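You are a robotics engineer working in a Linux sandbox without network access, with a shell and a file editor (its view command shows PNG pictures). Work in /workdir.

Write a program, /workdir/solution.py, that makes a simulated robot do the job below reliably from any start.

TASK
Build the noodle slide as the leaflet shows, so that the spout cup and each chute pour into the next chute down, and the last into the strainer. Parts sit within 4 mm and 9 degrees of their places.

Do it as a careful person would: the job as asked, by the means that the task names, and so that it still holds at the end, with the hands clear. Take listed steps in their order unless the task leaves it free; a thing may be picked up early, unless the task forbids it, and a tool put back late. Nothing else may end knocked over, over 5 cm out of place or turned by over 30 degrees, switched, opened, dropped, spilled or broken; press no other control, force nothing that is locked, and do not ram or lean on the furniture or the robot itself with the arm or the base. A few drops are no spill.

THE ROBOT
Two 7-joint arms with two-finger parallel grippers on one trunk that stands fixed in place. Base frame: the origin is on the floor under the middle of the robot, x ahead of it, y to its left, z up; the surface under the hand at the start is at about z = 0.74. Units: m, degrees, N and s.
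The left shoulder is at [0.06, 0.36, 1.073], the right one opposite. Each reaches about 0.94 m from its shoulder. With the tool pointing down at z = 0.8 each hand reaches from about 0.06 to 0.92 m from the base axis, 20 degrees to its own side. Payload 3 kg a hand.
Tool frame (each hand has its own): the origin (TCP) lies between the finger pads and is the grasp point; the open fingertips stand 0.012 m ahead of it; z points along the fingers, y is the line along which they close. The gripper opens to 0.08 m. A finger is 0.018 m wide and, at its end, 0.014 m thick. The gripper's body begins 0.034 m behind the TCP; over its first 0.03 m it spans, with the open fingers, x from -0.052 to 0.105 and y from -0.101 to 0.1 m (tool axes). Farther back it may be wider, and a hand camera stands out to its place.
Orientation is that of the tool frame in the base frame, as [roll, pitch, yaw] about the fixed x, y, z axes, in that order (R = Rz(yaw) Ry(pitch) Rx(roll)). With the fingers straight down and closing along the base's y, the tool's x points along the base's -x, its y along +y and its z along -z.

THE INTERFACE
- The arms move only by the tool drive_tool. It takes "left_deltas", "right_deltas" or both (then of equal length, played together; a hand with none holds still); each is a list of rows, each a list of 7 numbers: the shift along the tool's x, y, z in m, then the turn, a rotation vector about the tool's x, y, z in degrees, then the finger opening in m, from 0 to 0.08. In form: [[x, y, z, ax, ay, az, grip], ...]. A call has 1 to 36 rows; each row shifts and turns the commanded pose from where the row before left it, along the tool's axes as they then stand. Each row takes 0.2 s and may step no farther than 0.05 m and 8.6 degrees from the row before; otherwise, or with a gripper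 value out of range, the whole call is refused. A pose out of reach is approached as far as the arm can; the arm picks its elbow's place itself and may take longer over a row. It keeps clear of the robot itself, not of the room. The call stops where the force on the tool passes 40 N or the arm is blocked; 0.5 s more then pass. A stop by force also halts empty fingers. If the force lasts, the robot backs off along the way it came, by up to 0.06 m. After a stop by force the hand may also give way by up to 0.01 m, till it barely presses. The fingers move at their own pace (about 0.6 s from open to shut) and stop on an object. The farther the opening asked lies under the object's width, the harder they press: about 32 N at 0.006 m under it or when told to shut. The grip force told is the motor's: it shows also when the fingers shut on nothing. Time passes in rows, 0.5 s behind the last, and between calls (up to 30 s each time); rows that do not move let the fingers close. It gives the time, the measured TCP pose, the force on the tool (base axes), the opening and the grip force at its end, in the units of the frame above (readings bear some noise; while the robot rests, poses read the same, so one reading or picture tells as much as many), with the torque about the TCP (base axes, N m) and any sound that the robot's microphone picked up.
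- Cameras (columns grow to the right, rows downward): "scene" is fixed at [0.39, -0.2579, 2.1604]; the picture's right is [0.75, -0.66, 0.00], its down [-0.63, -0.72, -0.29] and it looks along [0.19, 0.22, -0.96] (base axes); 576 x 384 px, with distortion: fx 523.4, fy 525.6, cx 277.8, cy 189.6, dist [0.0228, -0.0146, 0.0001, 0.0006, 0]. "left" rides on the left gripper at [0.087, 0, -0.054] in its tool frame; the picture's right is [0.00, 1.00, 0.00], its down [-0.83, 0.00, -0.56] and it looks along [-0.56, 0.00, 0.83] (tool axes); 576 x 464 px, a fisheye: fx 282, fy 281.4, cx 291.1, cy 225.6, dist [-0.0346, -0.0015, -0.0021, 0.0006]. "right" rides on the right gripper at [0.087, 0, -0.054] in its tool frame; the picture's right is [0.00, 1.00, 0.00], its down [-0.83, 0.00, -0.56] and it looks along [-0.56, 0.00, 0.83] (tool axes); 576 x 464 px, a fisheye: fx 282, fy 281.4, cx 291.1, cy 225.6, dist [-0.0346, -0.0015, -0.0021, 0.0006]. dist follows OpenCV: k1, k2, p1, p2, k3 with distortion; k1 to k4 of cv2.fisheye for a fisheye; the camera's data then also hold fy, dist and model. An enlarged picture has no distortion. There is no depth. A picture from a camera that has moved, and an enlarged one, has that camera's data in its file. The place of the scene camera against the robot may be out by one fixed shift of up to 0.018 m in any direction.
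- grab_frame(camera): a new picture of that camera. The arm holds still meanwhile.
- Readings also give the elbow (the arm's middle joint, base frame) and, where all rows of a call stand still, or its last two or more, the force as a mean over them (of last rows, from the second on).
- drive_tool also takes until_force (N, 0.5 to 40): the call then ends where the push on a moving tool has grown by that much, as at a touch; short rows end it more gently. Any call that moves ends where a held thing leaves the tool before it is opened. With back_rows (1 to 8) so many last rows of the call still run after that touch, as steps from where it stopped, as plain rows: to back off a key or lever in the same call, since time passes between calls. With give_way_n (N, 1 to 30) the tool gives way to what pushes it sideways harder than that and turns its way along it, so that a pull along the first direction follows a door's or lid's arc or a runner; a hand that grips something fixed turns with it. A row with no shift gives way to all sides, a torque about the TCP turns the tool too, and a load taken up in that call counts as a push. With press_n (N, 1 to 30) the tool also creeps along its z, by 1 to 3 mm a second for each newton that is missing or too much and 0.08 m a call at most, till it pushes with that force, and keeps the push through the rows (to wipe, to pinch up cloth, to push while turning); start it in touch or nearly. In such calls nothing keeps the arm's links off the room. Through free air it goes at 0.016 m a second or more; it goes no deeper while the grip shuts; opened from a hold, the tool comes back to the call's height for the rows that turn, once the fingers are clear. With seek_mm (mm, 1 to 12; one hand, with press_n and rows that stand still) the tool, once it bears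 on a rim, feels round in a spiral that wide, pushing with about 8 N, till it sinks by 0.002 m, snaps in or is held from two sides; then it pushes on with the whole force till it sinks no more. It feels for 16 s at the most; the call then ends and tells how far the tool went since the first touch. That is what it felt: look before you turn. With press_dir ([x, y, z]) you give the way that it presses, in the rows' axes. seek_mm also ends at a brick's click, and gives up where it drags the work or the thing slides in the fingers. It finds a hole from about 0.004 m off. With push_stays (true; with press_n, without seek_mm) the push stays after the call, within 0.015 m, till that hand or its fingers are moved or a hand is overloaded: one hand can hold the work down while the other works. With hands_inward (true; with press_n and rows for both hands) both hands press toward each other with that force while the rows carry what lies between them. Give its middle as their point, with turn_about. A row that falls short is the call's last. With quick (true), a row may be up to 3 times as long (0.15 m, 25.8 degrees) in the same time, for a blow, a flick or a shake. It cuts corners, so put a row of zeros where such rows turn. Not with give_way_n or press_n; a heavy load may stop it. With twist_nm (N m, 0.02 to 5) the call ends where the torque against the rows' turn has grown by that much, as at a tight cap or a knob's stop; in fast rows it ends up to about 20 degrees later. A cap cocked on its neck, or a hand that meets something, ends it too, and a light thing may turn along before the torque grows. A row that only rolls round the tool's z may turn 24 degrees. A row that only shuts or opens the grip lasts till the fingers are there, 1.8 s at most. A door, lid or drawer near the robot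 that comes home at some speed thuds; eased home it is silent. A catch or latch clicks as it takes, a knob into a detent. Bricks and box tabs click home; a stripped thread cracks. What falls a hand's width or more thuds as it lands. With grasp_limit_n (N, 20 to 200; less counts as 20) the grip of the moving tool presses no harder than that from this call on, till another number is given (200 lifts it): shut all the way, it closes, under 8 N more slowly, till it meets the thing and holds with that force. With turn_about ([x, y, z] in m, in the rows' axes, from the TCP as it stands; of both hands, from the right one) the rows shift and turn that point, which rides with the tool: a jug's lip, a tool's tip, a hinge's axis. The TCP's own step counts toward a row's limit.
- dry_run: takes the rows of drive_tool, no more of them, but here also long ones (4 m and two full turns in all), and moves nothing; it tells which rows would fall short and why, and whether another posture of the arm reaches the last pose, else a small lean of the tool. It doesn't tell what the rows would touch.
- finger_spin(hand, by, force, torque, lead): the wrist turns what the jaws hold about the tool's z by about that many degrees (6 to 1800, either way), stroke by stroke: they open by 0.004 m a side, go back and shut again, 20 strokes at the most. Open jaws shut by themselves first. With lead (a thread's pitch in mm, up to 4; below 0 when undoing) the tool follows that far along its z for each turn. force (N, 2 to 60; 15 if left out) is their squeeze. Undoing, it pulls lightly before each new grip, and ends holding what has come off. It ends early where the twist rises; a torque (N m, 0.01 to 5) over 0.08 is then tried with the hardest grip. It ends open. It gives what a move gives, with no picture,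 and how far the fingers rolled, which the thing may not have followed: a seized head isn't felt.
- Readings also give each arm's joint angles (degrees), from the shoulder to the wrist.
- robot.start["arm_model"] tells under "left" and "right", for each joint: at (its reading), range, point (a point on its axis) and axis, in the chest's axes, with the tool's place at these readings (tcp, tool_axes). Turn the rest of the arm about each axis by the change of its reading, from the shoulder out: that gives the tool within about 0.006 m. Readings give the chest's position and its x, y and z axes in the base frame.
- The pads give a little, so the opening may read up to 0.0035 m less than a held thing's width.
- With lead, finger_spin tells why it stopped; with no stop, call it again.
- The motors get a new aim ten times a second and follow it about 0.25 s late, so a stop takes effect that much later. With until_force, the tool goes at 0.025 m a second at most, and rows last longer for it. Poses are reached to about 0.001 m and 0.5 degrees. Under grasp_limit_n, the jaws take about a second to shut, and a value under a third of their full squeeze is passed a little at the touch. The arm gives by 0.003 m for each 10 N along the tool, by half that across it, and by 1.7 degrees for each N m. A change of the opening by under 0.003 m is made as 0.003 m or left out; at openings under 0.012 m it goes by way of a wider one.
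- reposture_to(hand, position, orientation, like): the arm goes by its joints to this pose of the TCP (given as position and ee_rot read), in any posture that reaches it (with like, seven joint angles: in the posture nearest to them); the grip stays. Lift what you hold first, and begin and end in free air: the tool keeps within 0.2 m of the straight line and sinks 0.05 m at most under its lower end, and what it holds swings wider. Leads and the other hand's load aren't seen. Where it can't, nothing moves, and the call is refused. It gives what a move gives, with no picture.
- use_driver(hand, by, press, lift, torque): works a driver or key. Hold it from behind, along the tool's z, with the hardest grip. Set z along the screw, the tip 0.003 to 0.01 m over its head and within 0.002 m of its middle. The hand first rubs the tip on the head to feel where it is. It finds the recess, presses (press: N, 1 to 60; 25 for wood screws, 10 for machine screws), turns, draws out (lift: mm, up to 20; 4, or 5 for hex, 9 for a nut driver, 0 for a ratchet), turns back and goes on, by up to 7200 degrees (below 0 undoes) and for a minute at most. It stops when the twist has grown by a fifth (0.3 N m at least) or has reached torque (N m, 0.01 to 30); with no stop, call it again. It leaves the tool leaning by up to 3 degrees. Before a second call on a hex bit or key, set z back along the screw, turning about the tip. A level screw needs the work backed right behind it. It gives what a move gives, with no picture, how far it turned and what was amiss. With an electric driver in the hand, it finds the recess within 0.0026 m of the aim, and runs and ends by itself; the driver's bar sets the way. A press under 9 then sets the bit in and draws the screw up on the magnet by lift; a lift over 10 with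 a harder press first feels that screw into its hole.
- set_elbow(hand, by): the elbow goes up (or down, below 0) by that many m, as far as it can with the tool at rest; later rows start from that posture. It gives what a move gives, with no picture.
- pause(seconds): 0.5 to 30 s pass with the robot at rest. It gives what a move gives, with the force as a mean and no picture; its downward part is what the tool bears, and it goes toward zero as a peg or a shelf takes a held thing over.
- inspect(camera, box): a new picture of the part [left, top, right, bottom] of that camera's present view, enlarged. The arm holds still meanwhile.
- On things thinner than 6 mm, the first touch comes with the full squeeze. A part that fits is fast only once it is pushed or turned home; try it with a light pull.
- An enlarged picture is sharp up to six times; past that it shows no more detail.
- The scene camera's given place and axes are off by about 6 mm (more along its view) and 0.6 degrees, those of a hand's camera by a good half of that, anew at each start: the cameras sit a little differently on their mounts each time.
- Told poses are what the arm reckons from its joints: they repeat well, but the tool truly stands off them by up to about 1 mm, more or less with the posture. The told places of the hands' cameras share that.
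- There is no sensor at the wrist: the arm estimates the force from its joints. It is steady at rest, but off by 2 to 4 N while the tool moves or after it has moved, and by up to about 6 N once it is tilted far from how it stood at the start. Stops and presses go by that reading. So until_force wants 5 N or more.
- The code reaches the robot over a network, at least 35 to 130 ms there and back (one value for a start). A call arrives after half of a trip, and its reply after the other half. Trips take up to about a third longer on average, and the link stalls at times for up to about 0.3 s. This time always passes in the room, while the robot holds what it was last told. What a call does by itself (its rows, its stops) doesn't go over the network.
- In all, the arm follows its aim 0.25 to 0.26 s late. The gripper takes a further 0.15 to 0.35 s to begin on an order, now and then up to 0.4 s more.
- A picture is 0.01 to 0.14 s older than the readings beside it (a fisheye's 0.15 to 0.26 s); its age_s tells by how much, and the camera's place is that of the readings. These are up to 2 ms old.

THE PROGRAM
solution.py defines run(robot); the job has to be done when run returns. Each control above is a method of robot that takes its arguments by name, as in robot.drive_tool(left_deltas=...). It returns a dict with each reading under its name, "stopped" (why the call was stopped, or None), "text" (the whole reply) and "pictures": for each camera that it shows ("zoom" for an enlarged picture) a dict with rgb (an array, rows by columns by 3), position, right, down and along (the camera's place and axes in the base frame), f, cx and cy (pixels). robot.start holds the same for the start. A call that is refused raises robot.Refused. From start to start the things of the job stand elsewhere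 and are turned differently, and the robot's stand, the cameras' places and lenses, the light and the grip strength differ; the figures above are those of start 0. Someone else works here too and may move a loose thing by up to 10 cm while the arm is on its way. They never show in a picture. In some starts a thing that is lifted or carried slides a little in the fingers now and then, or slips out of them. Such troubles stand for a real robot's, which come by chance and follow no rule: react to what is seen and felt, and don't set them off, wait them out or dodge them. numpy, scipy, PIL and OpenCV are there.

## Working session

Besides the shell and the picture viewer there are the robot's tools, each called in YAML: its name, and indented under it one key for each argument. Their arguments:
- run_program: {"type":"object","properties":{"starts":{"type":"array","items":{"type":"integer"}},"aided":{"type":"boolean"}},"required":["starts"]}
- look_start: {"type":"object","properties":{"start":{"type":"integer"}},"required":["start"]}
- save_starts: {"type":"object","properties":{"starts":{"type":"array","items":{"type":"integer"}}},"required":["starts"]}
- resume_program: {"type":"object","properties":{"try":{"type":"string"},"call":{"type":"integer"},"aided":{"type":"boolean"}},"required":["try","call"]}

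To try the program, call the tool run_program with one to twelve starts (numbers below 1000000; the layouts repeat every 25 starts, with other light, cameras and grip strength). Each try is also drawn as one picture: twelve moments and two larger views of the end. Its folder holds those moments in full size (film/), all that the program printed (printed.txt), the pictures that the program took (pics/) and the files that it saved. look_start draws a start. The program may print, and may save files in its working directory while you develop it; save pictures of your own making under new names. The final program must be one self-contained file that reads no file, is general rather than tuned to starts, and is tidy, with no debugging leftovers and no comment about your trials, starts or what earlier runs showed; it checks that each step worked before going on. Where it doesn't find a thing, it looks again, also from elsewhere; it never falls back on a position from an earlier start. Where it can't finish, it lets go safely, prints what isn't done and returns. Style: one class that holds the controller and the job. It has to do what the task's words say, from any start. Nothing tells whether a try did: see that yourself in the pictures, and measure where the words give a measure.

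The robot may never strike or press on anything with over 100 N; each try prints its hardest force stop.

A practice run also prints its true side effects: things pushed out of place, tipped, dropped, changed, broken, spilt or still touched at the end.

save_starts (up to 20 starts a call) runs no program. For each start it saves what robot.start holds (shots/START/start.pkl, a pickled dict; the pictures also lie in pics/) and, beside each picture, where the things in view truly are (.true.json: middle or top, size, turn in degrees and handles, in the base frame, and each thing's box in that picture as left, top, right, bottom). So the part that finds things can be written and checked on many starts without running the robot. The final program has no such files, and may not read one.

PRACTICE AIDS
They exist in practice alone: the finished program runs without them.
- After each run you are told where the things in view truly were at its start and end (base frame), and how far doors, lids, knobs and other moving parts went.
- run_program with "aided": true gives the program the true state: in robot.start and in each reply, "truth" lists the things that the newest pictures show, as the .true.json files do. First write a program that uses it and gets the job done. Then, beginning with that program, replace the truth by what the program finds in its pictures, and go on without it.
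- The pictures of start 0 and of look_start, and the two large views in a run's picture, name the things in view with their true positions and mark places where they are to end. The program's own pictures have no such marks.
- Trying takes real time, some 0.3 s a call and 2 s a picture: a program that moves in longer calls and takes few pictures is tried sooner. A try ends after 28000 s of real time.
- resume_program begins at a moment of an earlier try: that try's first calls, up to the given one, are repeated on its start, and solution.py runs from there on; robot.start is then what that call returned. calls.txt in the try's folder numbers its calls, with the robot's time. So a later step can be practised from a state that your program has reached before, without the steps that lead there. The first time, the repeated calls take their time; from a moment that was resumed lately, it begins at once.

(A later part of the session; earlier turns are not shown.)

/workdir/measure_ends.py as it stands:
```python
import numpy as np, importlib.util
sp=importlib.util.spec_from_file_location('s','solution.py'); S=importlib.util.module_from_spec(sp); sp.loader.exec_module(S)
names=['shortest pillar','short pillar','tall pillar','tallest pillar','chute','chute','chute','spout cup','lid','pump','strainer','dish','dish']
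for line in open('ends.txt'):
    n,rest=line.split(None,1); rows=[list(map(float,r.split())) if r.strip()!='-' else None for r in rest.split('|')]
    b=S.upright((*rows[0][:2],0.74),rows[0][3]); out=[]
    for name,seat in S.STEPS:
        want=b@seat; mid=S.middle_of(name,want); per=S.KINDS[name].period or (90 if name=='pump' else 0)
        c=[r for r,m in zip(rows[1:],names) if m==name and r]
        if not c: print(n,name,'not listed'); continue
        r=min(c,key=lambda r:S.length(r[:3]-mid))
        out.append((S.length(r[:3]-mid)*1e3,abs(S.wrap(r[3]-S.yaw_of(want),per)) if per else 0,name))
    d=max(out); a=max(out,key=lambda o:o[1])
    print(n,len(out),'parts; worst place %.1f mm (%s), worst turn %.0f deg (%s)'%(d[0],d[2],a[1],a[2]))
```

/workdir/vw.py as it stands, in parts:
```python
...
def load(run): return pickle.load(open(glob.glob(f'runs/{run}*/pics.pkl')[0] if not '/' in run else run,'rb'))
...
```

run_program:
  starts: [1010,1011,1017,1020,1001,1007,1019,1023]

```text
start 1010: the program ran to its end; ended at 570 s after 260 calls; force stops 0; side effects: none; picture: runs/054_start1010/film.png
truly, at the start (base frame, m): noodle basin middle [0.796, -0.132, 0.756], turned 178.0 degrees; shortest pillar middle [0.789, 0.33, 0.769], turned 1.0 degrees; short pillar middle [0.733, 0.329, 0.793], turned 1.0 degrees; tall pillar middle [0.677, 0.328, 0.818], turned 1.0 degrees; tallest pillar middle [0.621, 0.328, 0.836], turned 1.0 degrees; bamboo chute middle [0.706, 0.108, 0.77], turned 1.0 degrees; bamboo chute middle [0.705, 0.184, 0.77], turned 1.0 degrees; bamboo chute middle [0.704, 0.26, 0.77], turned 1.0 degrees; spout cup middle [0.85, -0.424, 0.775], turned 142.0 degrees; spout cup lid middle [0.728, -0.463, 0.756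], turned 164.0 degrees; water pump middle [0.934, -0.513, 0.768], turned -4.0 degrees; noodle strainer middle [0.729, -0.368, 0.764], turned -101.0 degrees; relish dish middle [0.618, -0.395, 0.757], turned -170.0 degrees; relish dish middle [0.657, -0.476, 0.757], turned 76.0 degrees; cream tray middle [0.706, 0.214, 0.747], turned 1.0 degrees; tea towel middle [0.946, 0.283, 0.757], its own corners [[0.984, 0.411, 0.741], [0.956, 0.317, 0.741], [0.836, 0.19, 0.741], [1.049, 0.227, 0.741]], 30% lying open
truly, at the end (base frame, m): noodle basin middle [0.714, -0.096, 0.756], turned 178.0 degrees; shortest pillar middle [0.679, -0.02, 0.777], turned 178.0 degrees; short pillar middle [0.624, -0.101, 0.801], turned 178.0 degrees; tall pillar middle [0.707, -0.162, 0.826], turned 178.0 degrees; tallest pillar middle [0.817, -0.166, 0.844], turned 87.0 degrees; bamboo chute middle [0.678, -0.019, 0.813], turned -2.0 degrees; bamboo chute middle [0.624, -0.103, 0.862], turned 88.0 degrees; bamboo chute middle [0.708, -0.162, 0.911], turned 178.0 degrees; spout cup middle [0.804, -0.165, 0.953], turned 178.0 degrees; spout cup lid middle [0.817, -0.165, 0.989], turned -81.0 degrees; water pump middle [0.824, -0.104, 0.779], turned 86.0 degrees; noodle strainer middle [0.774, -0.034, 0.766], turned -147.0 degrees; relish dish middle [0.752, -0.109, 0.777], turned 138.0 degrees; relish dish middle [0.688, -0.09, 0.777], turned -92.0 degrees; cream tray middle [0.706, 0.214, 0.747], turned 1.0 degrees; blue tray middle [0.748, -0.412, 0.747], turned -106.0 degrees
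Trouble: the basin didn't slide along.
The noodle slide is built.

start 1011: the program ran to its end; ended at 511 s after 241 calls; force stops 0; side effects: none; picture: runs/054_start1011/film.png
truly, at the start (base frame, m): noodle basin middle [0.785, -0.08, 0.756], turned -90.0 degrees; shortest pillar middle [0.798, 0.36, 0.769], turned -3.0 degrees; short pillar middle [0.742, 0.363, 0.793], turned -3.0 degrees; tall pillar middle [0.686, 0.366, 0.818], turned -3.0 degrees; tallest pillar middle [0.63, 0.37, 0.836], turned -3.0 degrees; bamboo chute middle [0.665, 0.147, 0.77], turned -5.0 degrees; bamboo chute middle [0.704, 0.22, 0.77], turned -3.0 degrees; bamboo chute middle [0.708, 0.296, 0.77], turned -3.0 degrees; spout cup middle [0.932, -0.296, 0.771], turned 64.0 degrees; spout cup lid middle [0.74, -0.425, 0.756], turned 180.0 degrees; water pump middle [0.923, -0.463, 0.768], turned 128.0 degrees; noodle strainer middle [0.761, -0.313, 0.764], turned 35.0 degrees; relish dish middle [0.652, -0.356, 0.757], turned 52.0 degrees; relish dish middle [0.636, -0.453, 0.757], turned -117.0 degrees; cream tray middle [0.707, 0.25, 0.747], turned -3.0 degrees; blue tray middle [0.745, -0.37, 0.747], turned -90.0 degrees
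truly, at the end (base frame, m): noodle basin middle [0.681, -0.079, 0.756], turned -90.0 degrees; short pillar middle [0.69, -0.169, 0.801], turned 180.0 degrees; tall pillar middle [0.747, -0.084, 0.826], turned -180.0 degrees; tallest pillar middle [0.747, 0.026, 0.844], turned 180.0 degrees; bamboo chute middle [0.607, -0.12, 0.813], turned 90.0 degrees; bamboo chute middle [0.691, -0.169, 0.862], turned -180.0 degrees; bamboo chute middle [0.747, -0.082, 0.911], turned -90.0 degrees; spout cup middle [0.748, 0.013, 0.953], turned -89.0 degrees; spout cup lid middle [0.747, 0.026, 0.989], turned 94.0 degrees; water pump middle [0.685, 0.031, 0.779], turned 88.0 degrees; noodle strainer middle [0.618, -0.022, 0.766], turned 30.0 degrees; relish dish middle [0.693, -0.041, 0.777], turned 56.0 degrees; relish dish middle [0.677, -0.106, 0.777], turned 21.0 degrees; cream tray middle [0.707, 0.25, 0.747], turned -3.0 degrees; blue tray middle [0.745, -0.37, 0.747], turned -90.0 degrees; yellow t-shirt middle [0.935, -0.608, 0.772], its own corners (two of the hem, then the upper outer ends) [[0.929, -0.529, 0.741], [0.938, -0.602, 0.741], [0.836, -0.657, 0.741], [1.011, -0.554, 0.741]], the middle of its top edge [0.911, -0.692, 0.745], 20% lying open
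Trouble: the grip has to be planned anew.
The noodle slide is built.

start 1017: the program ran to its end; ended at 458 s after 215 calls; force stops 0; side effects: none; picture: runs/054_start1017/film.png
truly, at the start (base frame, m): noodle basin middle [0.778, 0.028, 0.756], turned -99.0 degrees; shortest pillar middle [0.745, 0.479, 0.769], turned -2.0 degrees; short pillar middle [0.689, 0.482, 0.793], turned -2.0 degrees; tall pillar middle [0.633, 0.484, 0.818], turned -2.0 degrees; tallest pillar middle [0.577, 0.487, 0.836], turned -2.0 degrees; bamboo chute middle [0.612, 0.273, 0.77], turned -1.0 degrees; bamboo chute middle [0.653, 0.338, 0.77], turned -2.0 degrees; bamboo chute middle [0.623, 0.413, 0.77], turned -10.0 degrees; spout cup middle [0.889, -0.229, 0.771], turned -90.0 degrees; spout cup lid middle [0.687, -0.329, 0.756], turned 179.0 degrees; water pump middle [0.805, -0.353, 0.771], turned -122.0 degrees; noodle strainer middle [0.727, -0.202, 0.764], turned 64.0 degrees; relish dish middle [0.581, -0.191, 0.757], turned -61.0 degrees; relish dish middle [0.592, -0.317, 0.757], turned 179.0 degrees; blue tray middle [0.693, -0.274, 0.747], turned -91.0 degrees; cream tray middle [0.656, 0.368, 0.747], turned -2.0 degrees
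truly, at the end (base frame, m): noodle basin middle [0.649, 0.012, 0.756], turned -98.0 degrees; shortest pillar middle [0.569, -0.015, 0.777], turned -98.0 degrees; short pillar middle [0.644, -0.078, 0.801], turned -98.0 degrees; tall pillar middle [0.714, -0.002, 0.826], turned -98.0 degrees; tallest pillar middle [0.73, 0.107, 0.844], turned -8.0 degrees; bamboo chute middle [0.569, -0.017, 0.813], turned 82.0 degrees; bamboo chute middle [0.646, -0.079, 0.862], turned 172.0 degrees; bamboo chute middle [0.714, 0.0, 0.911], turned -99.0 degrees; spout cup middle [0.728, 0.095, 0.953], turned -98.0 degrees; spout cup lid middle [0.73, 0.107, 0.989], turned 39.0 degrees; water pump middle [0.669, 0.12, 0.779], turned -101.0 degrees; noodle strainer middle [0.594, 0.079, 0.766], turned 131.0 degrees; relish dish middle [0.666, 0.048, 0.777], turned -162.0 degrees; relish dish middle [0.642, -0.013, 0.777], turned -68.0 degrees; cream tray middle [0.656, 0.368, 0.747], turned -2.0 degrees; blue tray middle [0.693, -0.274, 0.747], turned -91.0 degrees
Trouble: the basin isn't where it was.
The noodle slide is built.

start 1020: the program ran to its end; ended at 471 s after 227 calls; force stops 0; side effects: none; picture: runs/054_start1020/film.png
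truly, at the start (base frame, m): noodle basin middle [0.792, -0.067, 0.756], turned -94.0 degrees; shortest pillar middle [0.784, 0.38, 0.769], turned 2.0 degrees; short pillar middle [0.728, 0.378, 0.793], turned 2.0 degrees; tall pillar middle [0.673, 0.376, 0.818], turned 2.0 degrees; tallest pillar middle [0.617, 0.373, 0.836], turned 2.0 degrees; bamboo chute middle [0.707, 0.156, 0.77], turned 2.0 degrees; bamboo chute middle [0.651, 0.226, 0.77], turned -170.0 degrees; bamboo chute middle [0.711, 0.319, 0.77], turned 175.0 degrees; spout cup middle [0.925, -0.288, 0.771], turned -24.0 degrees; spout cup lid middle [0.74, -0.425, 0.756], turned 180.0 degrees; water pump middle [0.815, -0.419, 0.771], turned -61.0 degrees; noodle strainer middle [0.797, -0.302, 0.764], turned 70.0 degrees; relish dish middle [0.651, -0.37, 0.757], turned -35.0 degrees; relish dish middle [0.623, -0.452, 0.757], turned -97.0 degrees; cream tray middle [0.705, 0.262, 0.747], turned 2.0 degrees; blue tray middle [0.745, -0.37, 0.747], turned -90.0 degrees
truly, at the end (base frame, m): noodle basin middle [0.689, -0.065, 0.756], turned -94.0 degrees; short pillar middle [0.691, -0.155, 0.801], turned 176.0 degrees; tall pillar middle [0.755, -0.074, 0.826], turned 177.0 degrees; tallest pillar middle [0.762, 0.035, 0.844], turned 87.0 degrees; bamboo chute middle [0.612, -0.1, 0.813], turned 87.0 degrees; bamboo chute middle [0.693, -0.155, 0.862], turned 176.0 degrees; bamboo chute middle [0.755, -0.072, 0.911], turned -94.0 degrees; spout cup middle [0.762, 0.022, 0.953], turned -91.0 degrees; spout cup lid middle [0.762, 0.035, 0.989], turned 28.0 degrees; water pump middle [0.701, 0.044, 0.779], turned -93.0 degrees; noodle strainer middle [0.629, -0.003, 0.766], turned 168.0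 degrees; relish dish middle [0.703, -0.029, 0.777], turned 87.0 degrees; relish dish middle [0.683, -0.091, 0.777], turned -166.0 degrees; cream tray middle [0.705, 0.262, 0.747], turned 2.0 degrees; blue tray middle [0.745, -0.37, 0.747], turned -90.0 degrees; yellow t-shirt middle [0.935, -0.608, 0.772], its own corners (two of the hem, then the upper outer ends) [[0.929, -0.529, 0.741], [0.938, -0.602, 0.741], [0.836, -0.657, 0.741], [1.011, -0.554, 0.741]], the middle of its top edge [0.911, -0.692, 0.745], 20% lying open
Trouble: the grip has to be planned anew.
Trouble: the chute isn't where it was.
Trouble: the tallest pillar slipped out of the fingers.
Trouble: the way down has to be planned anew.
The noodle slide is built.

start 1001: the program ran to its end; ended at 391 s after 162 calls; force stops 0; side effects: none; picture: runs/054_start1001/film.png
truly, at the start (base frame, m): noodle basin middle [0.758, 0.061, 0.756], turned -91.0 degrees; shortest pillar middle [0.747, 0.532, 0.769], turned -5.0 degrees; short pillar middle [0.691, 0.537, 0.793], turned -5.0 degrees; tall pillar middle [0.636, 0.542, 0.818], turned -5.0 degrees; tallest pillar middle [0.58, 0.547, 0.836], turned -5.0 degrees; bamboo chute middle [0.641, 0.32, 0.77], turned -5.0 degrees; bamboo chute middle [0.648, 0.395, 0.77], turned -5.0 degrees; bamboo chute middle [0.655, 0.471, 0.77], turned -5.0 degrees; spout cup middle [0.88, -0.243, 0.771], turned -5.0 degrees; spout cup lid middle [0.708, -0.258, 0.756], turned 152.0 degrees; water pump middle [0.793, -0.251, 0.771], turned 161.0 degrees; noodle strainer middle [0.694, -0.151, 0.764], turned -126.0 degrees; relish dish middle [0.59, -0.14, 0.757], turned -159.0 degrees; relish dish middle [0.62, -0.262, 0.757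], turned -34.0 degrees; blue tray middle [0.695, -0.22, 0.747], turned -90.0 degrees; cream tray middle [0.653, 0.425, 0.747], turned -5.0 degrees
truly, at the end (base frame, m): noodle basin middle [0.622, 0.059, 0.756], turned -91.0 degrees; short pillar middle [0.63, -0.031, 0.802], turned -91.0 degrees; tall pillar middle [0.636, 0.542, 0.818], turned -5.0 degrees; tallest pillar middle [0.58, 0.548, 0.836], turned -5.0 degrees; bamboo chute middle [0.546, 0.02, 0.813], turned 90.0 degrees; bamboo chute middle [0.649, 0.432, 0.764], turned 7.0 degrees; bamboo chute middle [0.637, 0.505, 0.77], turned -6.0 degrees; spout cup middle [0.88, -0.243, 0.771], turned -5.0 degrees; spout cup lid middle [0.708, -0.258, 0.756], turned 152.0 degrees; water pump middle [0.628, 0.169, 0.78], turned 179.0 degrees; noodle strainer middle [0.56, 0.118, 0.766], turned -51.0 degrees; relish dish middle [0.635, 0.096, 0.777], turned -38.0 degrees; relish dish middle [0.618, 0.033, 0.777], turned -118.0 degrees; cream tray middle [0.653, 0.425, 0.747], turned -5.0 degrees; blue tray middle [0.695, -0.22, 0.747], turned -90.0 degrees; yellow t-shirt middle [0.886, -0.458, 0.772], its own corners (two of the hem, then the upper outer ends) [[0.879, -0.379, 0.741], [0.888, -0.451, 0.741], [0.786, -0.507, 0.741], [0.961, -0.403, 0.741]], the middle of its top edge [0.861, -0.542, 0.745], 20% lying open
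Trouble: the grip has to be planned anew.
Trouble: the chute slipped out of the fingers.
Trouble: the chute didn't sink into its place.
Trouble: the left hand has no free way.
Trouble: the way down has to be planned anew.
Not done: chute, tall pillar, chute, tallest pillar, spout cup, lid

start 1007: the program ran to its end; ended at 476 s after 229 calls; force stops 0; side effects: none; picture: runs/054_start1007/film.png
truly, at the start (base frame, m): noodle basin middle [0.753, 0.069, 0.756], turned -87.0 degrees; shortest pillar middle [0.739, 0.515, 0.769], turned 0.0 degrees; short pillar middle [0.683, 0.515, 0.793], turned 0.0 degrees; tall pillar middle [0.627, 0.515, 0.818], turned 0.0 degrees; tallest pillar middle [0.571, 0.515, 0.836], turned 0.0 degrees; bamboo chute middle [0.653, 0.294, 0.77], turned 0.0 degrees; bamboo chute middle [0.653, 0.37, 0.77], turned 0.0 degrees; bamboo chute middle [0.653, 0.446, 0.77], turned 0.0 degrees; spout cup middle [0.886, -0.209, 0.771], turned 69.0 degrees; spout cup lid middle [0.69, -0.275, 0.756], turned 180.0 degrees; water pump middle [0.761, -0.189, 0.771], turned -180.0 degrees; noodle strainer middle [0.682, -0.195, 0.764], turned -106.0 degrees; relish dish middle [0.573, -0.177, 0.757], turned -24.0 degrees; relish dish middle [0.593, -0.244, 0.757], turned -93.0 degrees; cream tray middle [0.655, 0.4, 0.747], turned 0.0 degrees; blue tray middle [0.695, -0.22, 0.747], turned -90.0 degrees
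truly, at the end (base frame, m): noodle basin middle [0.641, 0.068, 0.756], turned -88.0 degrees; shortest pillar middle [0.568, 0.027, 0.777], turned -87.0 degrees; short pillar middle [0.653, -0.021, 0.801], turned -87.0 degrees; tall pillar middle [0.708, 0.066, 0.826], turned -88.0 degrees; tallest pillar middle [0.703, 0.176, 0.844], turned -89.0 degrees; bamboo chute middle [0.569, 0.025, 0.813], turned 93.0 degrees; bamboo chute middle [0.655, -0.021, 0.862], turned -178.0 degrees; bamboo chute middle [0.707, 0.068, 0.911], turned -88.0 degrees; spout cup middle [0.704, 0.163, 0.953], turned -87.0 degrees; spout cup lid middle [0.704, 0.175, 0.989], turned 75.0 degrees; water pump middle [0.641, 0.178, 0.779], turned -90.0 degrees; noodle strainer middle [0.575, 0.124, 0.766], turned 166.0 degrees; relish dish middle [0.652, 0.106, 0.777], turned 172.0 degrees; relish dish middle [0.638, 0.042, 0.777], turned -150.0 degrees; cream tray middle [0.655, 0.4, 0.747], turned 0.0 degrees; blue tray middle [0.695, -0.22, 0.747], turned -90.0 degrees
Trouble: the dish isn't where it was.
The noodle slide is built.

start 1019: the program ran to its end; ended at 401 s after 200 calls; force stops 0; side effects: none; picture: runs/054_start1019/film.png
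truly, at the start (base frame, m): noodle basin middle [0.759, -0.057, 0.756], turned 172.0 degrees; shortest pillar middle [0.722, 0.415, 0.769], turned 0.0 degrees; short pillar middle [0.666, 0.415, 0.793], turned 0.0 degrees; tall pillar middle [0.61, 0.415, 0.818], turned 0.0 degrees; tallest pillar middle [0.554, 0.415, 0.836], turned 0.0 degrees; bamboo chute middle [0.637, 0.194, 0.77], turned 0.0 degrees; bamboo chute middle [0.637, 0.27, 0.77], turned 0.0 degrees; bamboo chute middle [0.671, 0.338, 0.77], turned -178.0 degrees; spout cup middle [0.805, -0.31, 0.775], turned 105.0 degrees; spout cup lid middle [0.73, -0.409, 0.756], turned -92.0 degrees; water pump middle [0.818, -0.403, 0.771], turned 61.0 degrees; noodle strainer middle [0.708, -0.308, 0.764], turned 77.0 degrees; relish dish middle [0.623, -0.29, 0.757], turned -71.0 degrees; relish dish middle [0.653, -0.394, 0.757], turned 113.0 degrees; cream tray middle [0.638, 0.3, 0.747], turned 0.0 degrees; blue tray middle [0.695, -0.331, 0.747], turned -91.0 degrees
truly, at the end (base frame, m): noodle basin middle [0.671, -0.038, 0.756], turned 172.0 degrees; shortest pillar middle [0.644, 0.042, 0.777], turned -98.0 degrees; short pillar middle [0.58, -0.033, 0.801], turned -98.0 degrees; tall pillar middle [0.657, -0.103, 0.826], turned -98.0 degrees; tallest pillar middle [0.765, -0.118, 0.844], turned -98.0 degrees; bamboo chute middle [0.642, 0.042, 0.813], turned -8.0 degrees; bamboo chute middle [0.58, -0.035, 0.862], turned 82.0 degrees; bamboo chute middle [0.658, -0.103, 0.911], turned 172.0 degrees; spout cup middle [0.753, -0.116, 0.953], turned 171.0 degrees; spout cup lid middle [0.765, -0.118, 0.989], turned 80.0 degrees; water pump middle [0.779, -0.057, 0.779], turned -12.0 degrees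; noodle strainer middle [0.737, 0.017, 0.766], turned 81.0 degrees; relish dish middle [0.706, -0.055, 0.777], turned -46.0 degrees; relish dish middle [0.646, -0.03, 0.777], turned 97.0 degrees; blue tray middle [0.695, -0.331, 0.747], turned -91.0 degrees; cream tray middle [0.638, 0.3, 0.747], turned 0.0 degrees
Trouble: the lid isn't where it was.
The noodle slide is built.

start 1023: the program ran to its end; ended at 409 s after 201 calls; force stops 0; side effects: none; picture: runs/054_start1023/film.png
truly, at the start (base frame, m): noodle basin middle [0.775, -0.056, 0.756], turned 166.0 degrees; shortest pillar middle [0.744, 0.392, 0.769], turned -4.0 degrees; short pillar middle [0.688, 0.396, 0.793], turned -4.0 degrees; tall pillar middle [0.632, 0.4, 0.818], turned -4.0 degrees; tallest pillar middle [0.576, 0.404, 0.836], turned -4.0 degrees; bamboo chute middle [0.642, 0.178, 0.77], turned -4.0 degrees; bamboo chute middle [0.647, 0.254, 0.77], turned -4.0 degrees; bamboo chute middle [0.653, 0.329, 0.77], turned -4.0 degrees; spout cup middle [0.861, -0.281, 0.771], turned -141.0 degrees; spout cup lid middle [0.713, -0.406, 0.756], turned 87.0 degrees; water pump middle [0.81, -0.414, 0.771], turned -33.0 degrees; noodle strainer middle [0.72, -0.306, 0.764], turned 45.0 degrees; relish dish middle [0.563, -0.302, 0.757], turned 148.0 degrees; relish dish middle [0.618, -0.435, 0.757], turned 168.0 degrees; blue tray middle [0.692, -0.365, 0.747], turned -89.0 degrees; cream tray middle [0.651, 0.283, 0.747], turned -4.0 degrees
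truly, at the end (base frame, m): noodle basin middle [0.682, -0.036, 0.756], turned 166.0 degrees; shortest pillar middle [0.664, 0.045, 0.777], turned -104.0 degrees; short pillar middle [0.593, -0.023, 0.801], turned -104.0 degrees; tall pillar middle [0.661, -0.1, 0.826], turned -104.0 degrees; tallest pillar middle [0.768, -0.126, 0.844], turned 166.0 degrees; bamboo chute middle [0.663, 0.046, 0.813], turned -14.0 degrees; bamboo chute middle [0.592, -0.024, 0.862], turned 76.0 degrees; bamboo chute middle [0.663, -0.1, 0.911], turned 166.0 degrees; spout cup middle [0.756, -0.123, 0.953], turned 167.0 degrees; spout cup lid middle [0.768, -0.126, 0.989], turned 116.0 degrees; water pump middle [0.788, -0.067, 0.779], turned -104.0 degrees; noodle strainer middle [0.754, 0.011, 0.766], turned -10.0 degrees; relish dish middle [0.716, -0.057, 0.777], turned 173.0 degrees; relish dish middle [0.658, -0.027, 0.777], turned 76.0 degrees; cream tray middle [0.651, 0.283, 0.747], turned -4.0 degrees; blue tray middle [0.692, -0.365, 0.747], turned -89.0 degrees
Trouble: the grip has to be planned anew.
The noodle slide is built.
```

```bash
cd /workdir; cat > ends.txt <<'E'
1010 .714 -.096 .756 178 | .679 -.02 .777 178 | .624 -.101 .801 178 | .707 -.162 .826 178 | .817 -.166 .844 87 | .678 -.019 .813 -2 | .624 -.103 .862 88 | .708 -.162 .911 178 | .804 -.165 .953 178 | .817 -.165 .989 -81 | .824 -.104 .779 86 | .774 -.034 .766 -147 | .752 -.109 .777 138 | .688 -.09 .777 -92
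1011 .681 -.079 .756 -90 | - | .69 -.169 .801 180 | .747 -.084 .826 -180 | .747 .026 .844 180 | .607 -.12 .813 90 | .691 -.169 .862 -180 | .747 -.082 .911 -90 | .748 .013 .953 -89 | .747 .026 .989 94 | .685 .031 .779 88 | .618 -.022 .766 30 | .693 -.041 .777 56 | .677 -.106 .777 21
1017 .649 .012 .756 -98 | .569 -.015 .777 -98 | .644 -.078 .801 -98 | .714 -.002 .826 -98 | .73 .107 .844 -8 | .569 -.017 .813 82 | .646 -.079 .862 172 | .714 0 .911 -99 | .728 .095 .953 -98 | .73 .107 .989 39 | .669 .12 .779 -101 | .594 .079 .766 131 | .666 .048 .777 -162 | .642 -.013 .777 -68
1020 .689 -.065 .756 -94 | - | .691 -.155 .801 176 | .755 -.074 .826 177 | .762 .035 .844 87 | .612 -.1 .813 87 | .693 -.155 .862 176 | .755 -.072 .911 -94 | .762 .022 .953 -91 | .762 .035 .989 28 | .701 .044 .779 -93 | .629 -.003 .766 168 | .703 -.029 .777 87 | .683 -.091 .777 -166
1007 .641 .068 .756 -88 | .568 .027 .777 -87 | .653 -.021 .801 -87 | .708 .066 .826 -88 | .703 .176 .844 -89 | .569 .025 .813 93 | .655 -.021 .862 -178 | .707 .068 .911 -88 | .704 .163 .953 -87 | .704 .175 .989 75 | .641 .178 .779 -90 | .575 .124 .766 166 | .652 .106 .777 172 | .638 .042 .777 -150
1019 .671 -.038 .756 172 | .644 .042 .777 -98 | .58 -.033 .801 -98 | .657 -.103 .826 -98 | .765 -.118 .844 -98 | .642 .042 .813 -8 | .58 -.035 .862 82 | .658 -.103 .911 172 | .753 -.116 .953 171 | .765 -.118 .989 80 | .779 -.057 .779 -12 | .737 .017 .766 81 | .706 -.055 .777 -46 | .646 -.03 .777 97
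1023 .682 -.036 .756 166 | .664 .045 .777 -104 | .593 -.023 .801 -104 | .661 -.1 .826 -104 | .768 -.126 .844 166 | .663 .046 .813 -14 | .592 -.024 .862 76 | .663 -.1 .911 166 | .756 -.123 .953 167 | .768 -.126 .989 116 | .788 -.067 .779 -104 | .754 .011 .766 -10 | .716 -.057 .777 173 | .658 -.027 .777 76
E
python3 measure_ends.py; tail -n 48 runs/054_start1001/calls.txt | cut -c1-200; ls runs/054_start1001/pics | tail -n 30 | tr '\n' ' '
```

```text
1010 13 parts; worst place 1.1 mm (chute), worst turn 2 deg (pump)
1011 shortest pillar not listed
1011 12 parts; worst place 1.9 mm (chute), worst turn 2 deg (pump)
1017 13 parts; worst place 1.4 mm (tallest pillar), worst turn 3 deg (pump)
1020 shortest pillar not listed
1020 12 parts; worst place 1.2 mm (dish), worst turn 3 deg (spout cup)
1007 13 parts; worst place 1.9 mm (chute), worst turn 2 deg (pump)
1019 13 parts; worst place 1.2 mm (short pillar), worst turn 4 deg (pump)
1023 13 parts; worst place 1.2 mm (strainer), worst turn 1 deg (spout cup)
115 236.2 s drive_tool
116 236.2 s grab_frame
117 240.5 s drive_tool
118 240.6 s grab_frame
119 244.1 s drive_tool
120 245.4 s drive_tool
121 246.4 s drive_tool
122 251.4 s drive_tool
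123 251.5 s grab_frame
124 252.9 s drive_tool
125 254.8 s drive_tool
126 257.0 s drive_tool
127 257.1 s grab_frame
128 261.2 s drive_tool
129 261.3 s grab_frame
130 264.7 s drive_tool
131 266.6 s drive_tool
132 267.6 s drive_tool
133 269.6 s drive_tool
134 273.4 s drive_tool
135 273.5 s grab_frame
136 278.0 s drive_tool
137 278.0 s grab_frame
138 288.9 s drive_tool
139 288.9 s grab_frame
140 293.2 s drive_tool
141 294.6 s drive_tool
142 295.7 s drive_tool
143 304.8 s drive_tool
144 304.9 s grab_frame
145 306.4 s drive_tool
146 308.0 s drive_tool
147 309.3 s drive_tool
148 310.7 s drive_tool
149 316.9 s drive_tool
150 322.3 s drive_tool
151 327.2 s drive_tool
152 331.7 s drive_tool
153 335.9 s drive_tool
154 339.6 s drive_tool
155 370.5 s drive_tool
156 373.9 s drive_tool
157 373.9 s grab_frame
158 380.7 s drive_tool
159 380.8 s grab_frame
160 383.9 s drive_tool
161 386.1 s drive_tool
162 391.3 s drive_tool
124_left.json 124_left.png 128_left.json 128_left.png 132_left.json 132_left.png 138_left.json 138_left.png 142_left.json 142_left.png 144_left.json 144_left.png 150_left.json 150_left.png 155_left.json 155_left.png 157_left.json 157_left.png 164_left.json 164_left.png 166_left.json 166_left.png 169_left.json 169_left.png 175_left.json 175_left.png 191_left.json 191_left.png 193_left.json 193_left.png 
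```

View /workdir/runs/054_start1001/film.png

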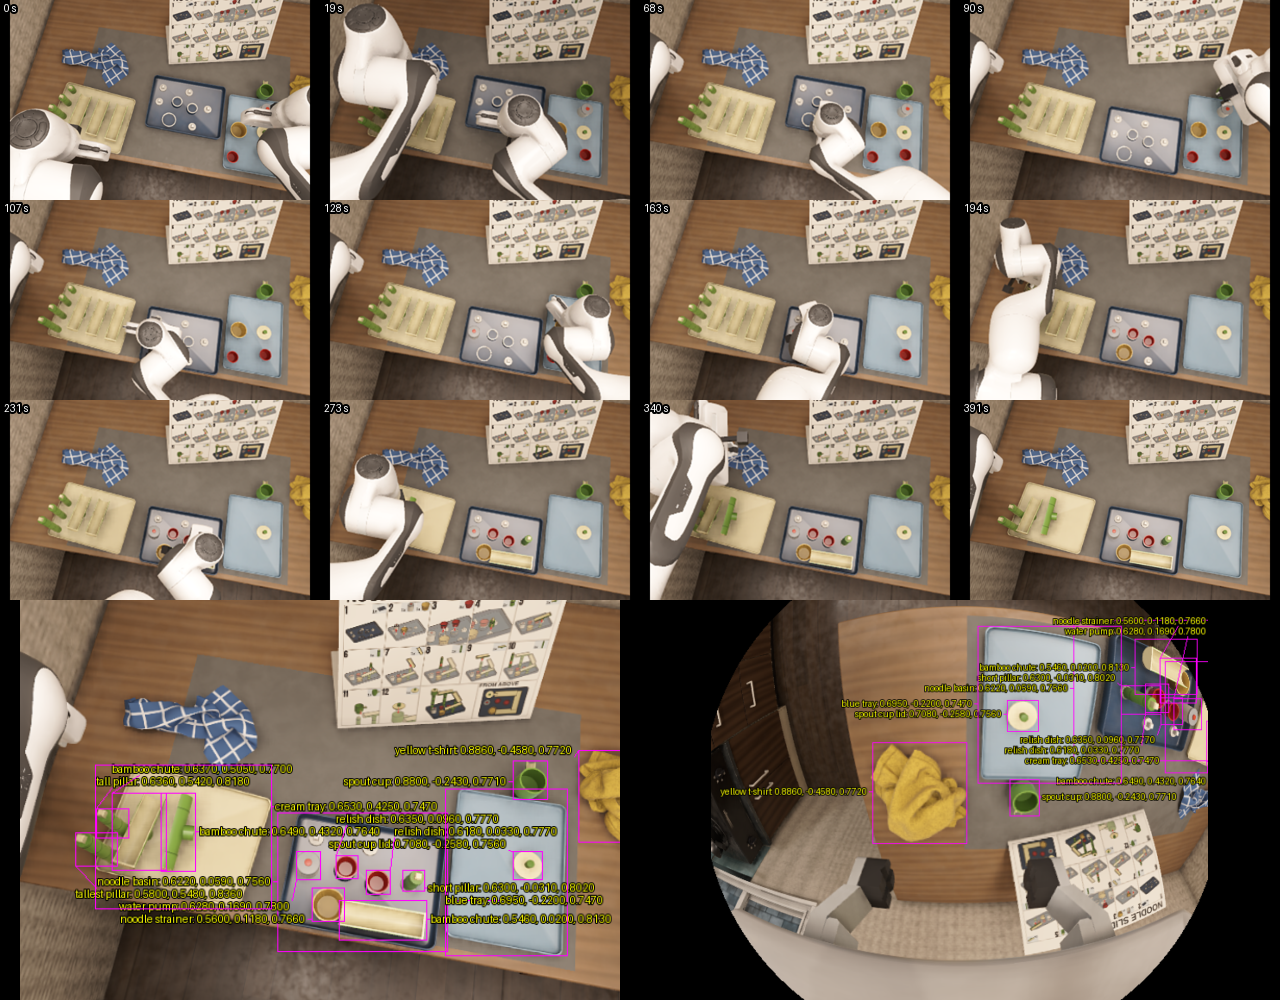

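```bash
cd /workdir; python3 - <<'E'
import cv2,glob,numpy as np,json
fs=sorted(glob.glob('runs/054_start1001/pics/*_left.png'))[-8:]
ims=[]
for f in fs:
    im=cv2.imread(f); cv2.putText(im,f.split('/')[-1],(5,20),0,0.7,(0,255,255),2); ims.append(im)
    d=json.load(open(f[:-3]+'json')); print(f.split('/')[-1],np.round(d['position'],3))
cv2.imwrite('v/a.png',cv2.resize(np.vstack([np.hstack(ims[:4]),np.hstack(ims[4:])]),None,fx=.8,fy=.8,interpolation=cv2.INTER_AREA))
E
cat runs/054_start1001/printed.txt
```

```text
155_left.png [0.631 0.046 0.969]
157_left.png [0.562 0.401 0.888]
164_left.png [0.584 0.508 1.053]
166_left.png [0.859 0.452 1.031]
169_left.png [0.61  0.511 0.958]
175_left.png [0.749 0.309 0.937]
191_left.png [ 0.656 -0.158  0.936]
193_left.png [0.671 0.326 0.945]
Trouble: the grip has to be planned anew.
Trouble: the chute slipped out of the fingers.
Trouble: the chute didn't sink into its place.
Trouble: the left hand has no free way.
Trouble: the way down has to be planned anew.
Not done: chute, tall pillar, chute, tallest pillar, spout cup, lid
```

View /workdir/v/a.png

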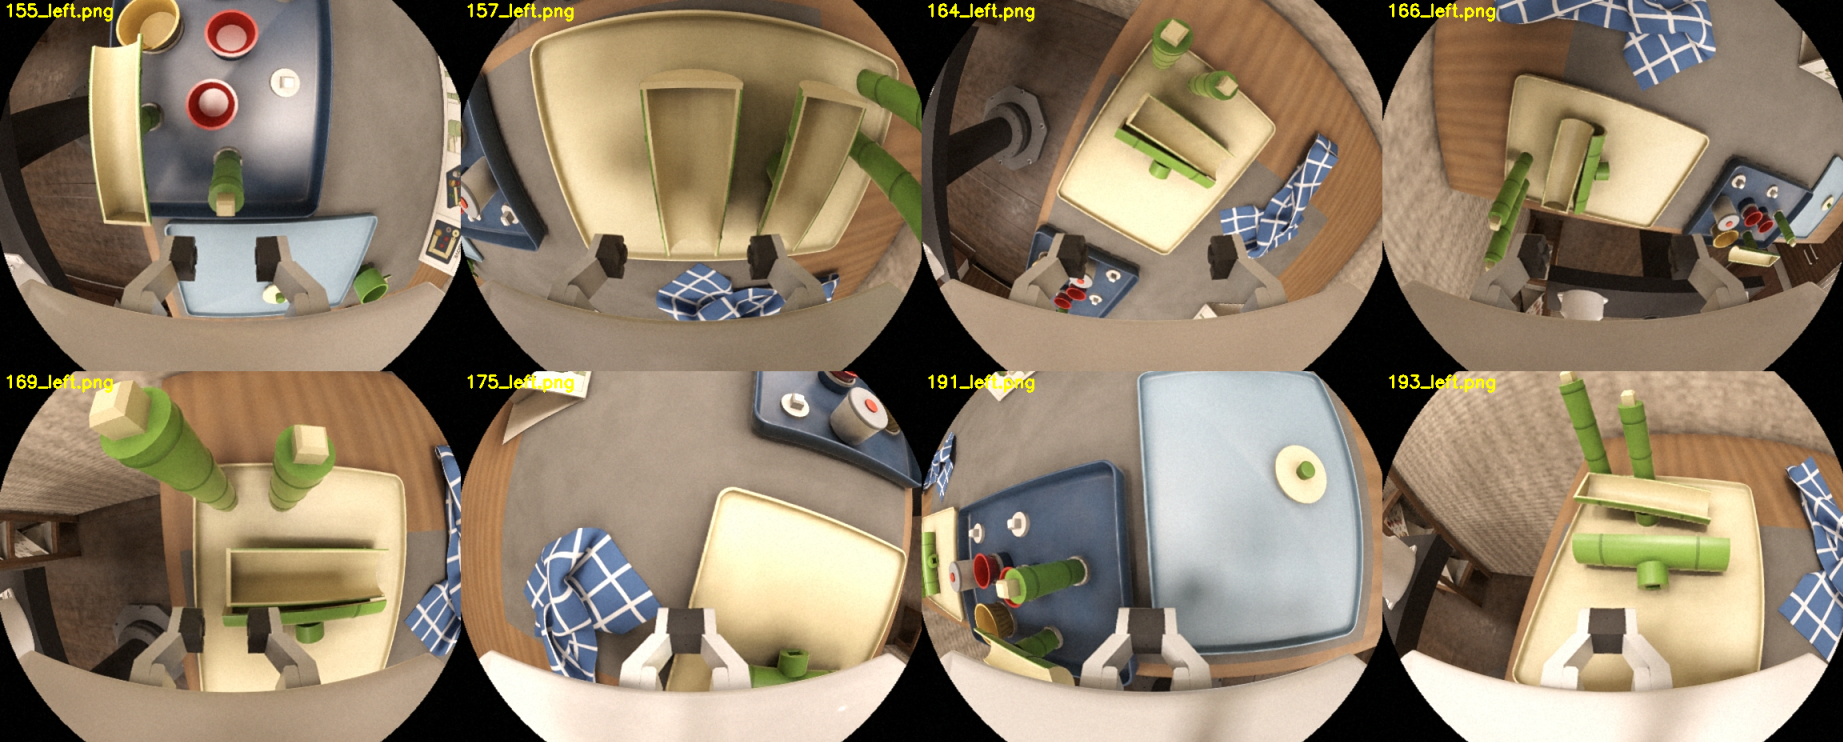

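```bash
cd /workdir; cp solution.py final_v1.py; grep -h "fetch w [0-9]\.\|w 0.00[0-9]* N" runs/050_*/log.txt | cut -c1-170 | head -12; cat > solution.py <<'E'
def run(robot):
    s = robot.start
    print({k: s[k] for k in ("left_position", "left_ee_rot", "left_gripper_width", "left_ft_force", "stopped")})
    robot.grab_frame(camera="left")
    for t in robot.grab_frame(camera="scene")["truth"]:
        if "chute" in t["name"]:
            print({k: t.get(k) for k in ("centre", "yaw", "tilt", "foot_top_z")})
E
```

```text
  26   82.3   121    drive right 4 {'until_force': 25} [514.1  13.6 772.9] F [-2.1 -3.1  0.1] w 0.0027 N 37.9 stop: None []  
  26   79.6   119    drive right 3 {'until_force': 25} [514.3  61.  772.9] F [4.1 1.2 0. ] w 0.0029 N 35.3 stop: None []  
  26   78.4   114    drive right 3 {'until_force': 25} [523.3   6.4 773.4] F [ 2.8 -0.1 -0.2] w 0.0029 N 30.0 stop: None []  
  26   75.1   110    drive left 3 {'until_force': 25} [534.  -80.4 773.4] F [2.5 0.9 1.1] w 0.0029 N 27.0 stop: None []  
 140  326.9   408  fetch w 2.9 err [-0.4  1.9 19.3] yaw -0.3 lean 51.1/50 cpu 0.3
 144  335.7   429    drive right 1 {'until_force': 6} [ 668.4 -339.4  794.5] F [ 0.4 -0.5  2.8] w 0.0029 N 27.0 stop: None []  
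```

resume_program:
  try: "054_start1001"
  call: 141
  aided: true

```text
start 1001: the program ran to its end; ended at 295 s after 2 calls; force stops 0; side effects: slide chute2 is still touched; picture: runs/055_start1001/film.png
truly, at the start (base frame, m): noodle basin middle [0.758, 0.061, 0.756], turned -91.0 degrees; shortest pillar middle [0.747, 0.532, 0.769], turned -5.0 degrees; short pillar middle [0.691, 0.537, 0.793], turned -5.0 degrees; tall pillar middle [0.636, 0.542, 0.818], turned -5.0 degrees; tallest pillar middle [0.58, 0.547, 0.836], turned -5.0 degrees; bamboo chute middle [0.641, 0.32, 0.77], turned -5.0 degrees; bamboo chute middle [0.648, 0.395, 0.77], turned -5.0 degrees; bamboo chute middle [0.655, 0.471, 0.77], turned -5.0 degrees; spout cup middle [0.88, -0.243, 0.771], turned -5.0 degrees; spout cup lid middle [0.708, -0.258, 0.756], turned 152.0 degrees; water pump middle [0.793, -0.251, 0.771], turned 161.0 degrees; noodle strainer middle [0.694, -0.151, 0.764], turned -126.0 degrees; relish dish middle [0.59, -0.14, 0.757], turned -159.0 degrees; relish dish middle [0.62, -0.262, 0.757], turned -34.0 degrees; blue tray middle [0.695, -0.22, 0.747], turned -90.0 degrees; cream tray middle [0.653, 0.425, 0.747], turned -5.0 degrees
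truly, at the end (base frame, m): noodle basin middle [0.622, 0.059, 0.756], turned -91.0 degrees; short pillar middle [0.63, -0.031, 0.802], turned -91.0 degrees; tall pillar middle [0.636, 0.542, 0.818], turned -5.0 degrees; tallest pillar middle [0.58, 0.548, 0.837], turned -5.0 degrees; bamboo chute middle [0.546, 0.02, 0.813], turned 90.0 degrees; bamboo chute middle [0.649, 0.432, 0.764], turned 7.0 degrees; bamboo chute middle [0.635, 0.505, 0.772], turned -7.0 degrees; spout cup middle [0.88, -0.243, 0.771], turned -5.0 degrees; spout cup lid middle [0.708, -0.258, 0.756], turned 152.0 degrees; water pump middle [0.628, 0.169, 0.78], turned 179.0 degrees; noodle strainer middle [0.56, 0.118, 0.766], turned -51.0 degrees; relish dish middle [0.635, 0.096, 0.777], turned -38.0 degrees; relish dish middle [0.618, 0.033, 0.777], turned -118.0 degrees; cream tray middle [0.653, 0.425, 0.747], turned -5.0 degrees; tea towel middle [0.895, 0.483, 0.757], its own corners [[0.934, 0.611, 0.741], [0.906, 0.518, 0.741], [0.786, 0.391, 0.741], [0.999, 0.427, 0.741]], 30% lying open; blue tray middle [0.695, -0.22, 0.747], turned -90.0 degrees
{'left_position': [0.5841, 0.4756, 0.7977], 'left_ee_rot': [-171.0, -29.8, 80.5], 'left_gripper_width': 0.0, 'left_ft_force': [0.4, -2.7, 1.4], 'stopped': None}
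{'centre': [0.546, 0.02, 0.813], 'yaw': 90.0, 'tilt': 0, 'foot_top_z': [0.787, 0.84]}
{'centre': [0.649, 0.432, 0.764], 'yaw': 7.0, 'tilt': 79, 'foot_top_z': [0.734, 0.793]}
{'centre': [0.635, 0.505, 0.772], 'yaw': -7.0, 'tilt': 5, 'foot_top_z': [0.738, 0.805]}
```

resume_program:
  try: "054_start1001"
  call: 140
  aided: true

```text
start 1001: the program ran to its end; ended at 293 s after 2 calls; force stops 0; side effects: slide chute2 is still touched; picture: runs/056_start1001/film.png
truly, at the start (base frame, m): noodle basin middle [0.758, 0.061, 0.756], turned -91.0 degrees; shortest pillar middle [0.747, 0.532, 0.769], turned -5.0 degrees; short pillar middle [0.691, 0.537, 0.793], turned -5.0 degrees; tall pillar middle [0.636, 0.542, 0.818], turned -5.0 degrees; tallest pillar middle [0.58, 0.547, 0.836], turned -5.0 degrees; bamboo chute middle [0.641, 0.32, 0.77], turned -5.0 degrees; bamboo chute middle [0.648, 0.395, 0.77], turned -5.0 degrees; bamboo chute middle [0.655, 0.471, 0.77], turned -5.0 degrees; spout cup middle [0.88, -0.243, 0.771], turned -5.0 degrees; spout cup lid middle [0.708, -0.258, 0.756], turned 152.0 degrees; water pump middle [0.793, -0.251, 0.771], turned 161.0 degrees; noodle strainer middle [0.694, -0.151, 0.764], turned -126.0 degrees; relish dish middle [0.59, -0.14, 0.757], turned -159.0 degrees; relish dish middle [0.62, -0.262, 0.757], turned -34.0 degrees; blue tray middle [0.695, -0.22, 0.747], turned -90.0 degrees; cream tray middle [0.653, 0.425, 0.747], turned -5.0 degrees
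truly, at the end (base frame, m): noodle basin middle [0.622, 0.059, 0.756], turned -91.0 degrees; short pillar middle [0.63, -0.031, 0.802], turned -91.0 degrees; tall pillar middle [0.636, 0.542, 0.818], turned -5.0 degrees; tallest pillar middle [0.58, 0.547, 0.836], turned -5.0 degrees; bamboo chute middle [0.546, 0.02, 0.813], turned 90.0 degrees; bamboo chute middle [0.649, 0.432, 0.764], turned 7.0 degrees; bamboo chute middle [0.629, 0.503, 0.773], turned -11.0 degrees; spout cup middle [0.88, -0.243, 0.771], turned -5.0 degrees; spout cup lid middle [0.708, -0.258, 0.756], turned 152.0 degrees; water pump middle [0.628, 0.169, 0.78], turned 179.0 degrees; noodle strainer middle [0.56, 0.118, 0.766], turned -51.0 degrees; relish dish middle [0.635, 0.096, 0.777], turned -38.0 degrees; relish dish middle [0.618, 0.033, 0.777], turned -118.0 degrees; cream tray middle [0.653, 0.425, 0.747], turned -5.0 degrees; tea towel middle [0.895, 0.483, 0.757], its own corners [[0.934, 0.611, 0.741], [0.906, 0.518, 0.741], [0.786, 0.391, 0.741], [0.999, 0.427, 0.741]], 30% lying open; blue tray middle [0.695, -0.22, 0.747], turned -90.0 degrees
{'left_position': [0.5842, 0.4756, 0.7977], 'left_ee_rot': [-171.0, -29.8, 80.5], 'left_gripper_width': 0.0217, 'left_ft_force': [0.3, -2.4, 1.8], 'stopped': None}
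{'centre': [0.546, 0.02, 0.813], 'yaw': 90.0, 'tilt': 0, 'foot_top_z': [0.787, 0.84]}
{'centre': [0.649, 0.432, 0.764], 'yaw': 7.0, 'tilt': 79, 'foot_top_z': [0.734, 0.793]}
{'centre': [0.629, 0.499, 0.773], 'yaw': -13.0, 'tilt': 19, 'foot_top_z': [0.725, 0.822]}
```

resume_program:
  try: "054_start1001"
  call: 139
  aided: true

```text
start 1001: the program ran to its end; ended at 289 s after 2 calls; force stops 0; side effects: none; picture: runs/057_start1001/film.png
truly, at the start (base frame, m): noodle basin middle [0.758, 0.061, 0.756], turned -91.0 degrees; shortest pillar middle [0.747, 0.532, 0.769], turned -5.0 degrees; short pillar middle [0.691, 0.537, 0.793], turned -5.0 degrees; tall pillar middle [0.636, 0.542, 0.818], turned -5.0 degrees; tallest pillar middle [0.58, 0.547, 0.836], turned -5.0 degrees; bamboo chute middle [0.641, 0.32, 0.77], turned -5.0 degrees; bamboo chute middle [0.648, 0.395, 0.77], turned -5.0 degrees; bamboo chute middle [0.655, 0.471, 0.77], turned -5.0 degrees; spout cup middle [0.88, -0.243, 0.771], turned -5.0 degrees; spout cup lid middle [0.708, -0.258, 0.756], turned 152.0 degrees; water pump middle [0.793, -0.251, 0.771], turned 161.0 degrees; noodle strainer middle [0.694, -0.151, 0.764], turned -126.0 degrees; relish dish middle [0.59, -0.14, 0.757], turned -159.0 degrees; relish dish middle [0.62, -0.262, 0.757], turned -34.0 degrees; blue tray middle [0.695, -0.22, 0.747], turned -90.0 degrees; cream tray middle [0.653, 0.425, 0.747], turned -5.0 degrees
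truly, at the end (base frame, m): noodle basin middle [0.622, 0.059, 0.756], turned -91.0 degrees; short pillar middle [0.63, -0.031, 0.802], turned -91.0 degrees; tall pillar middle [0.636, 0.542, 0.818], turned -5.0 degrees; tallest pillar middle [0.58, 0.547, 0.836], turned -5.0 degrees; bamboo chute middle [0.546, 0.02, 0.813], turned 90.0 degrees; bamboo chute middle [0.649, 0.432, 0.764], turned 7.0 degrees; bamboo chute middle [0.655, 0.471, 0.77], turned -5.0 degrees; spout cup middle [0.88, -0.243, 0.771], turned -5.0 degrees; spout cup lid middle [0.708, -0.258, 0.756], turned 152.0 degrees; water pump middle [0.628, 0.169, 0.78], turned 179.0 degrees; noodle strainer middle [0.56, 0.118, 0.766], turned -51.0 degrees; relish dish middle [0.635, 0.096, 0.777], turned -38.0 degrees; relish dish middle [0.618, 0.033, 0.777], turned -118.0 degrees; cream tray middle [0.653, 0.425, 0.747], turned -5.0 degrees; tea towel middle [0.895, 0.483, 0.757], its own corners [[0.934, 0.611, 0.741], [0.906, 0.518, 0.741], [0.786, 0.391, 0.741], [0.999, 0.427, 0.741]], 30% lying open; blue tray middle [0.695, -0.22, 0.747], turned -90.0 degrees
{'left_position': [0.5927, 0.4631, 0.8689], 'left_ee_rot': [-171.0, -29.7, 80.5], 'left_gripper_width': 0.0217, 'left_ft_force': [-0.8, -2.2, 1.0], 'stopped': None}
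{'centre': [0.546, 0.02, 0.813], 'yaw': 90.0, 'tilt': 0, 'foot_top_z': [0.787, 0.84]}
{'centre': [0.649, 0.432, 0.764], 'yaw': 7.0, 'tilt': 79, 'foot_top_z': [0.734, 0.793]}
{'centre': [0.655, 0.471, 0.77], 'yaw': -5.0, 'tilt': 0, 'foot_top_z': [0.744, 0.797]}
```

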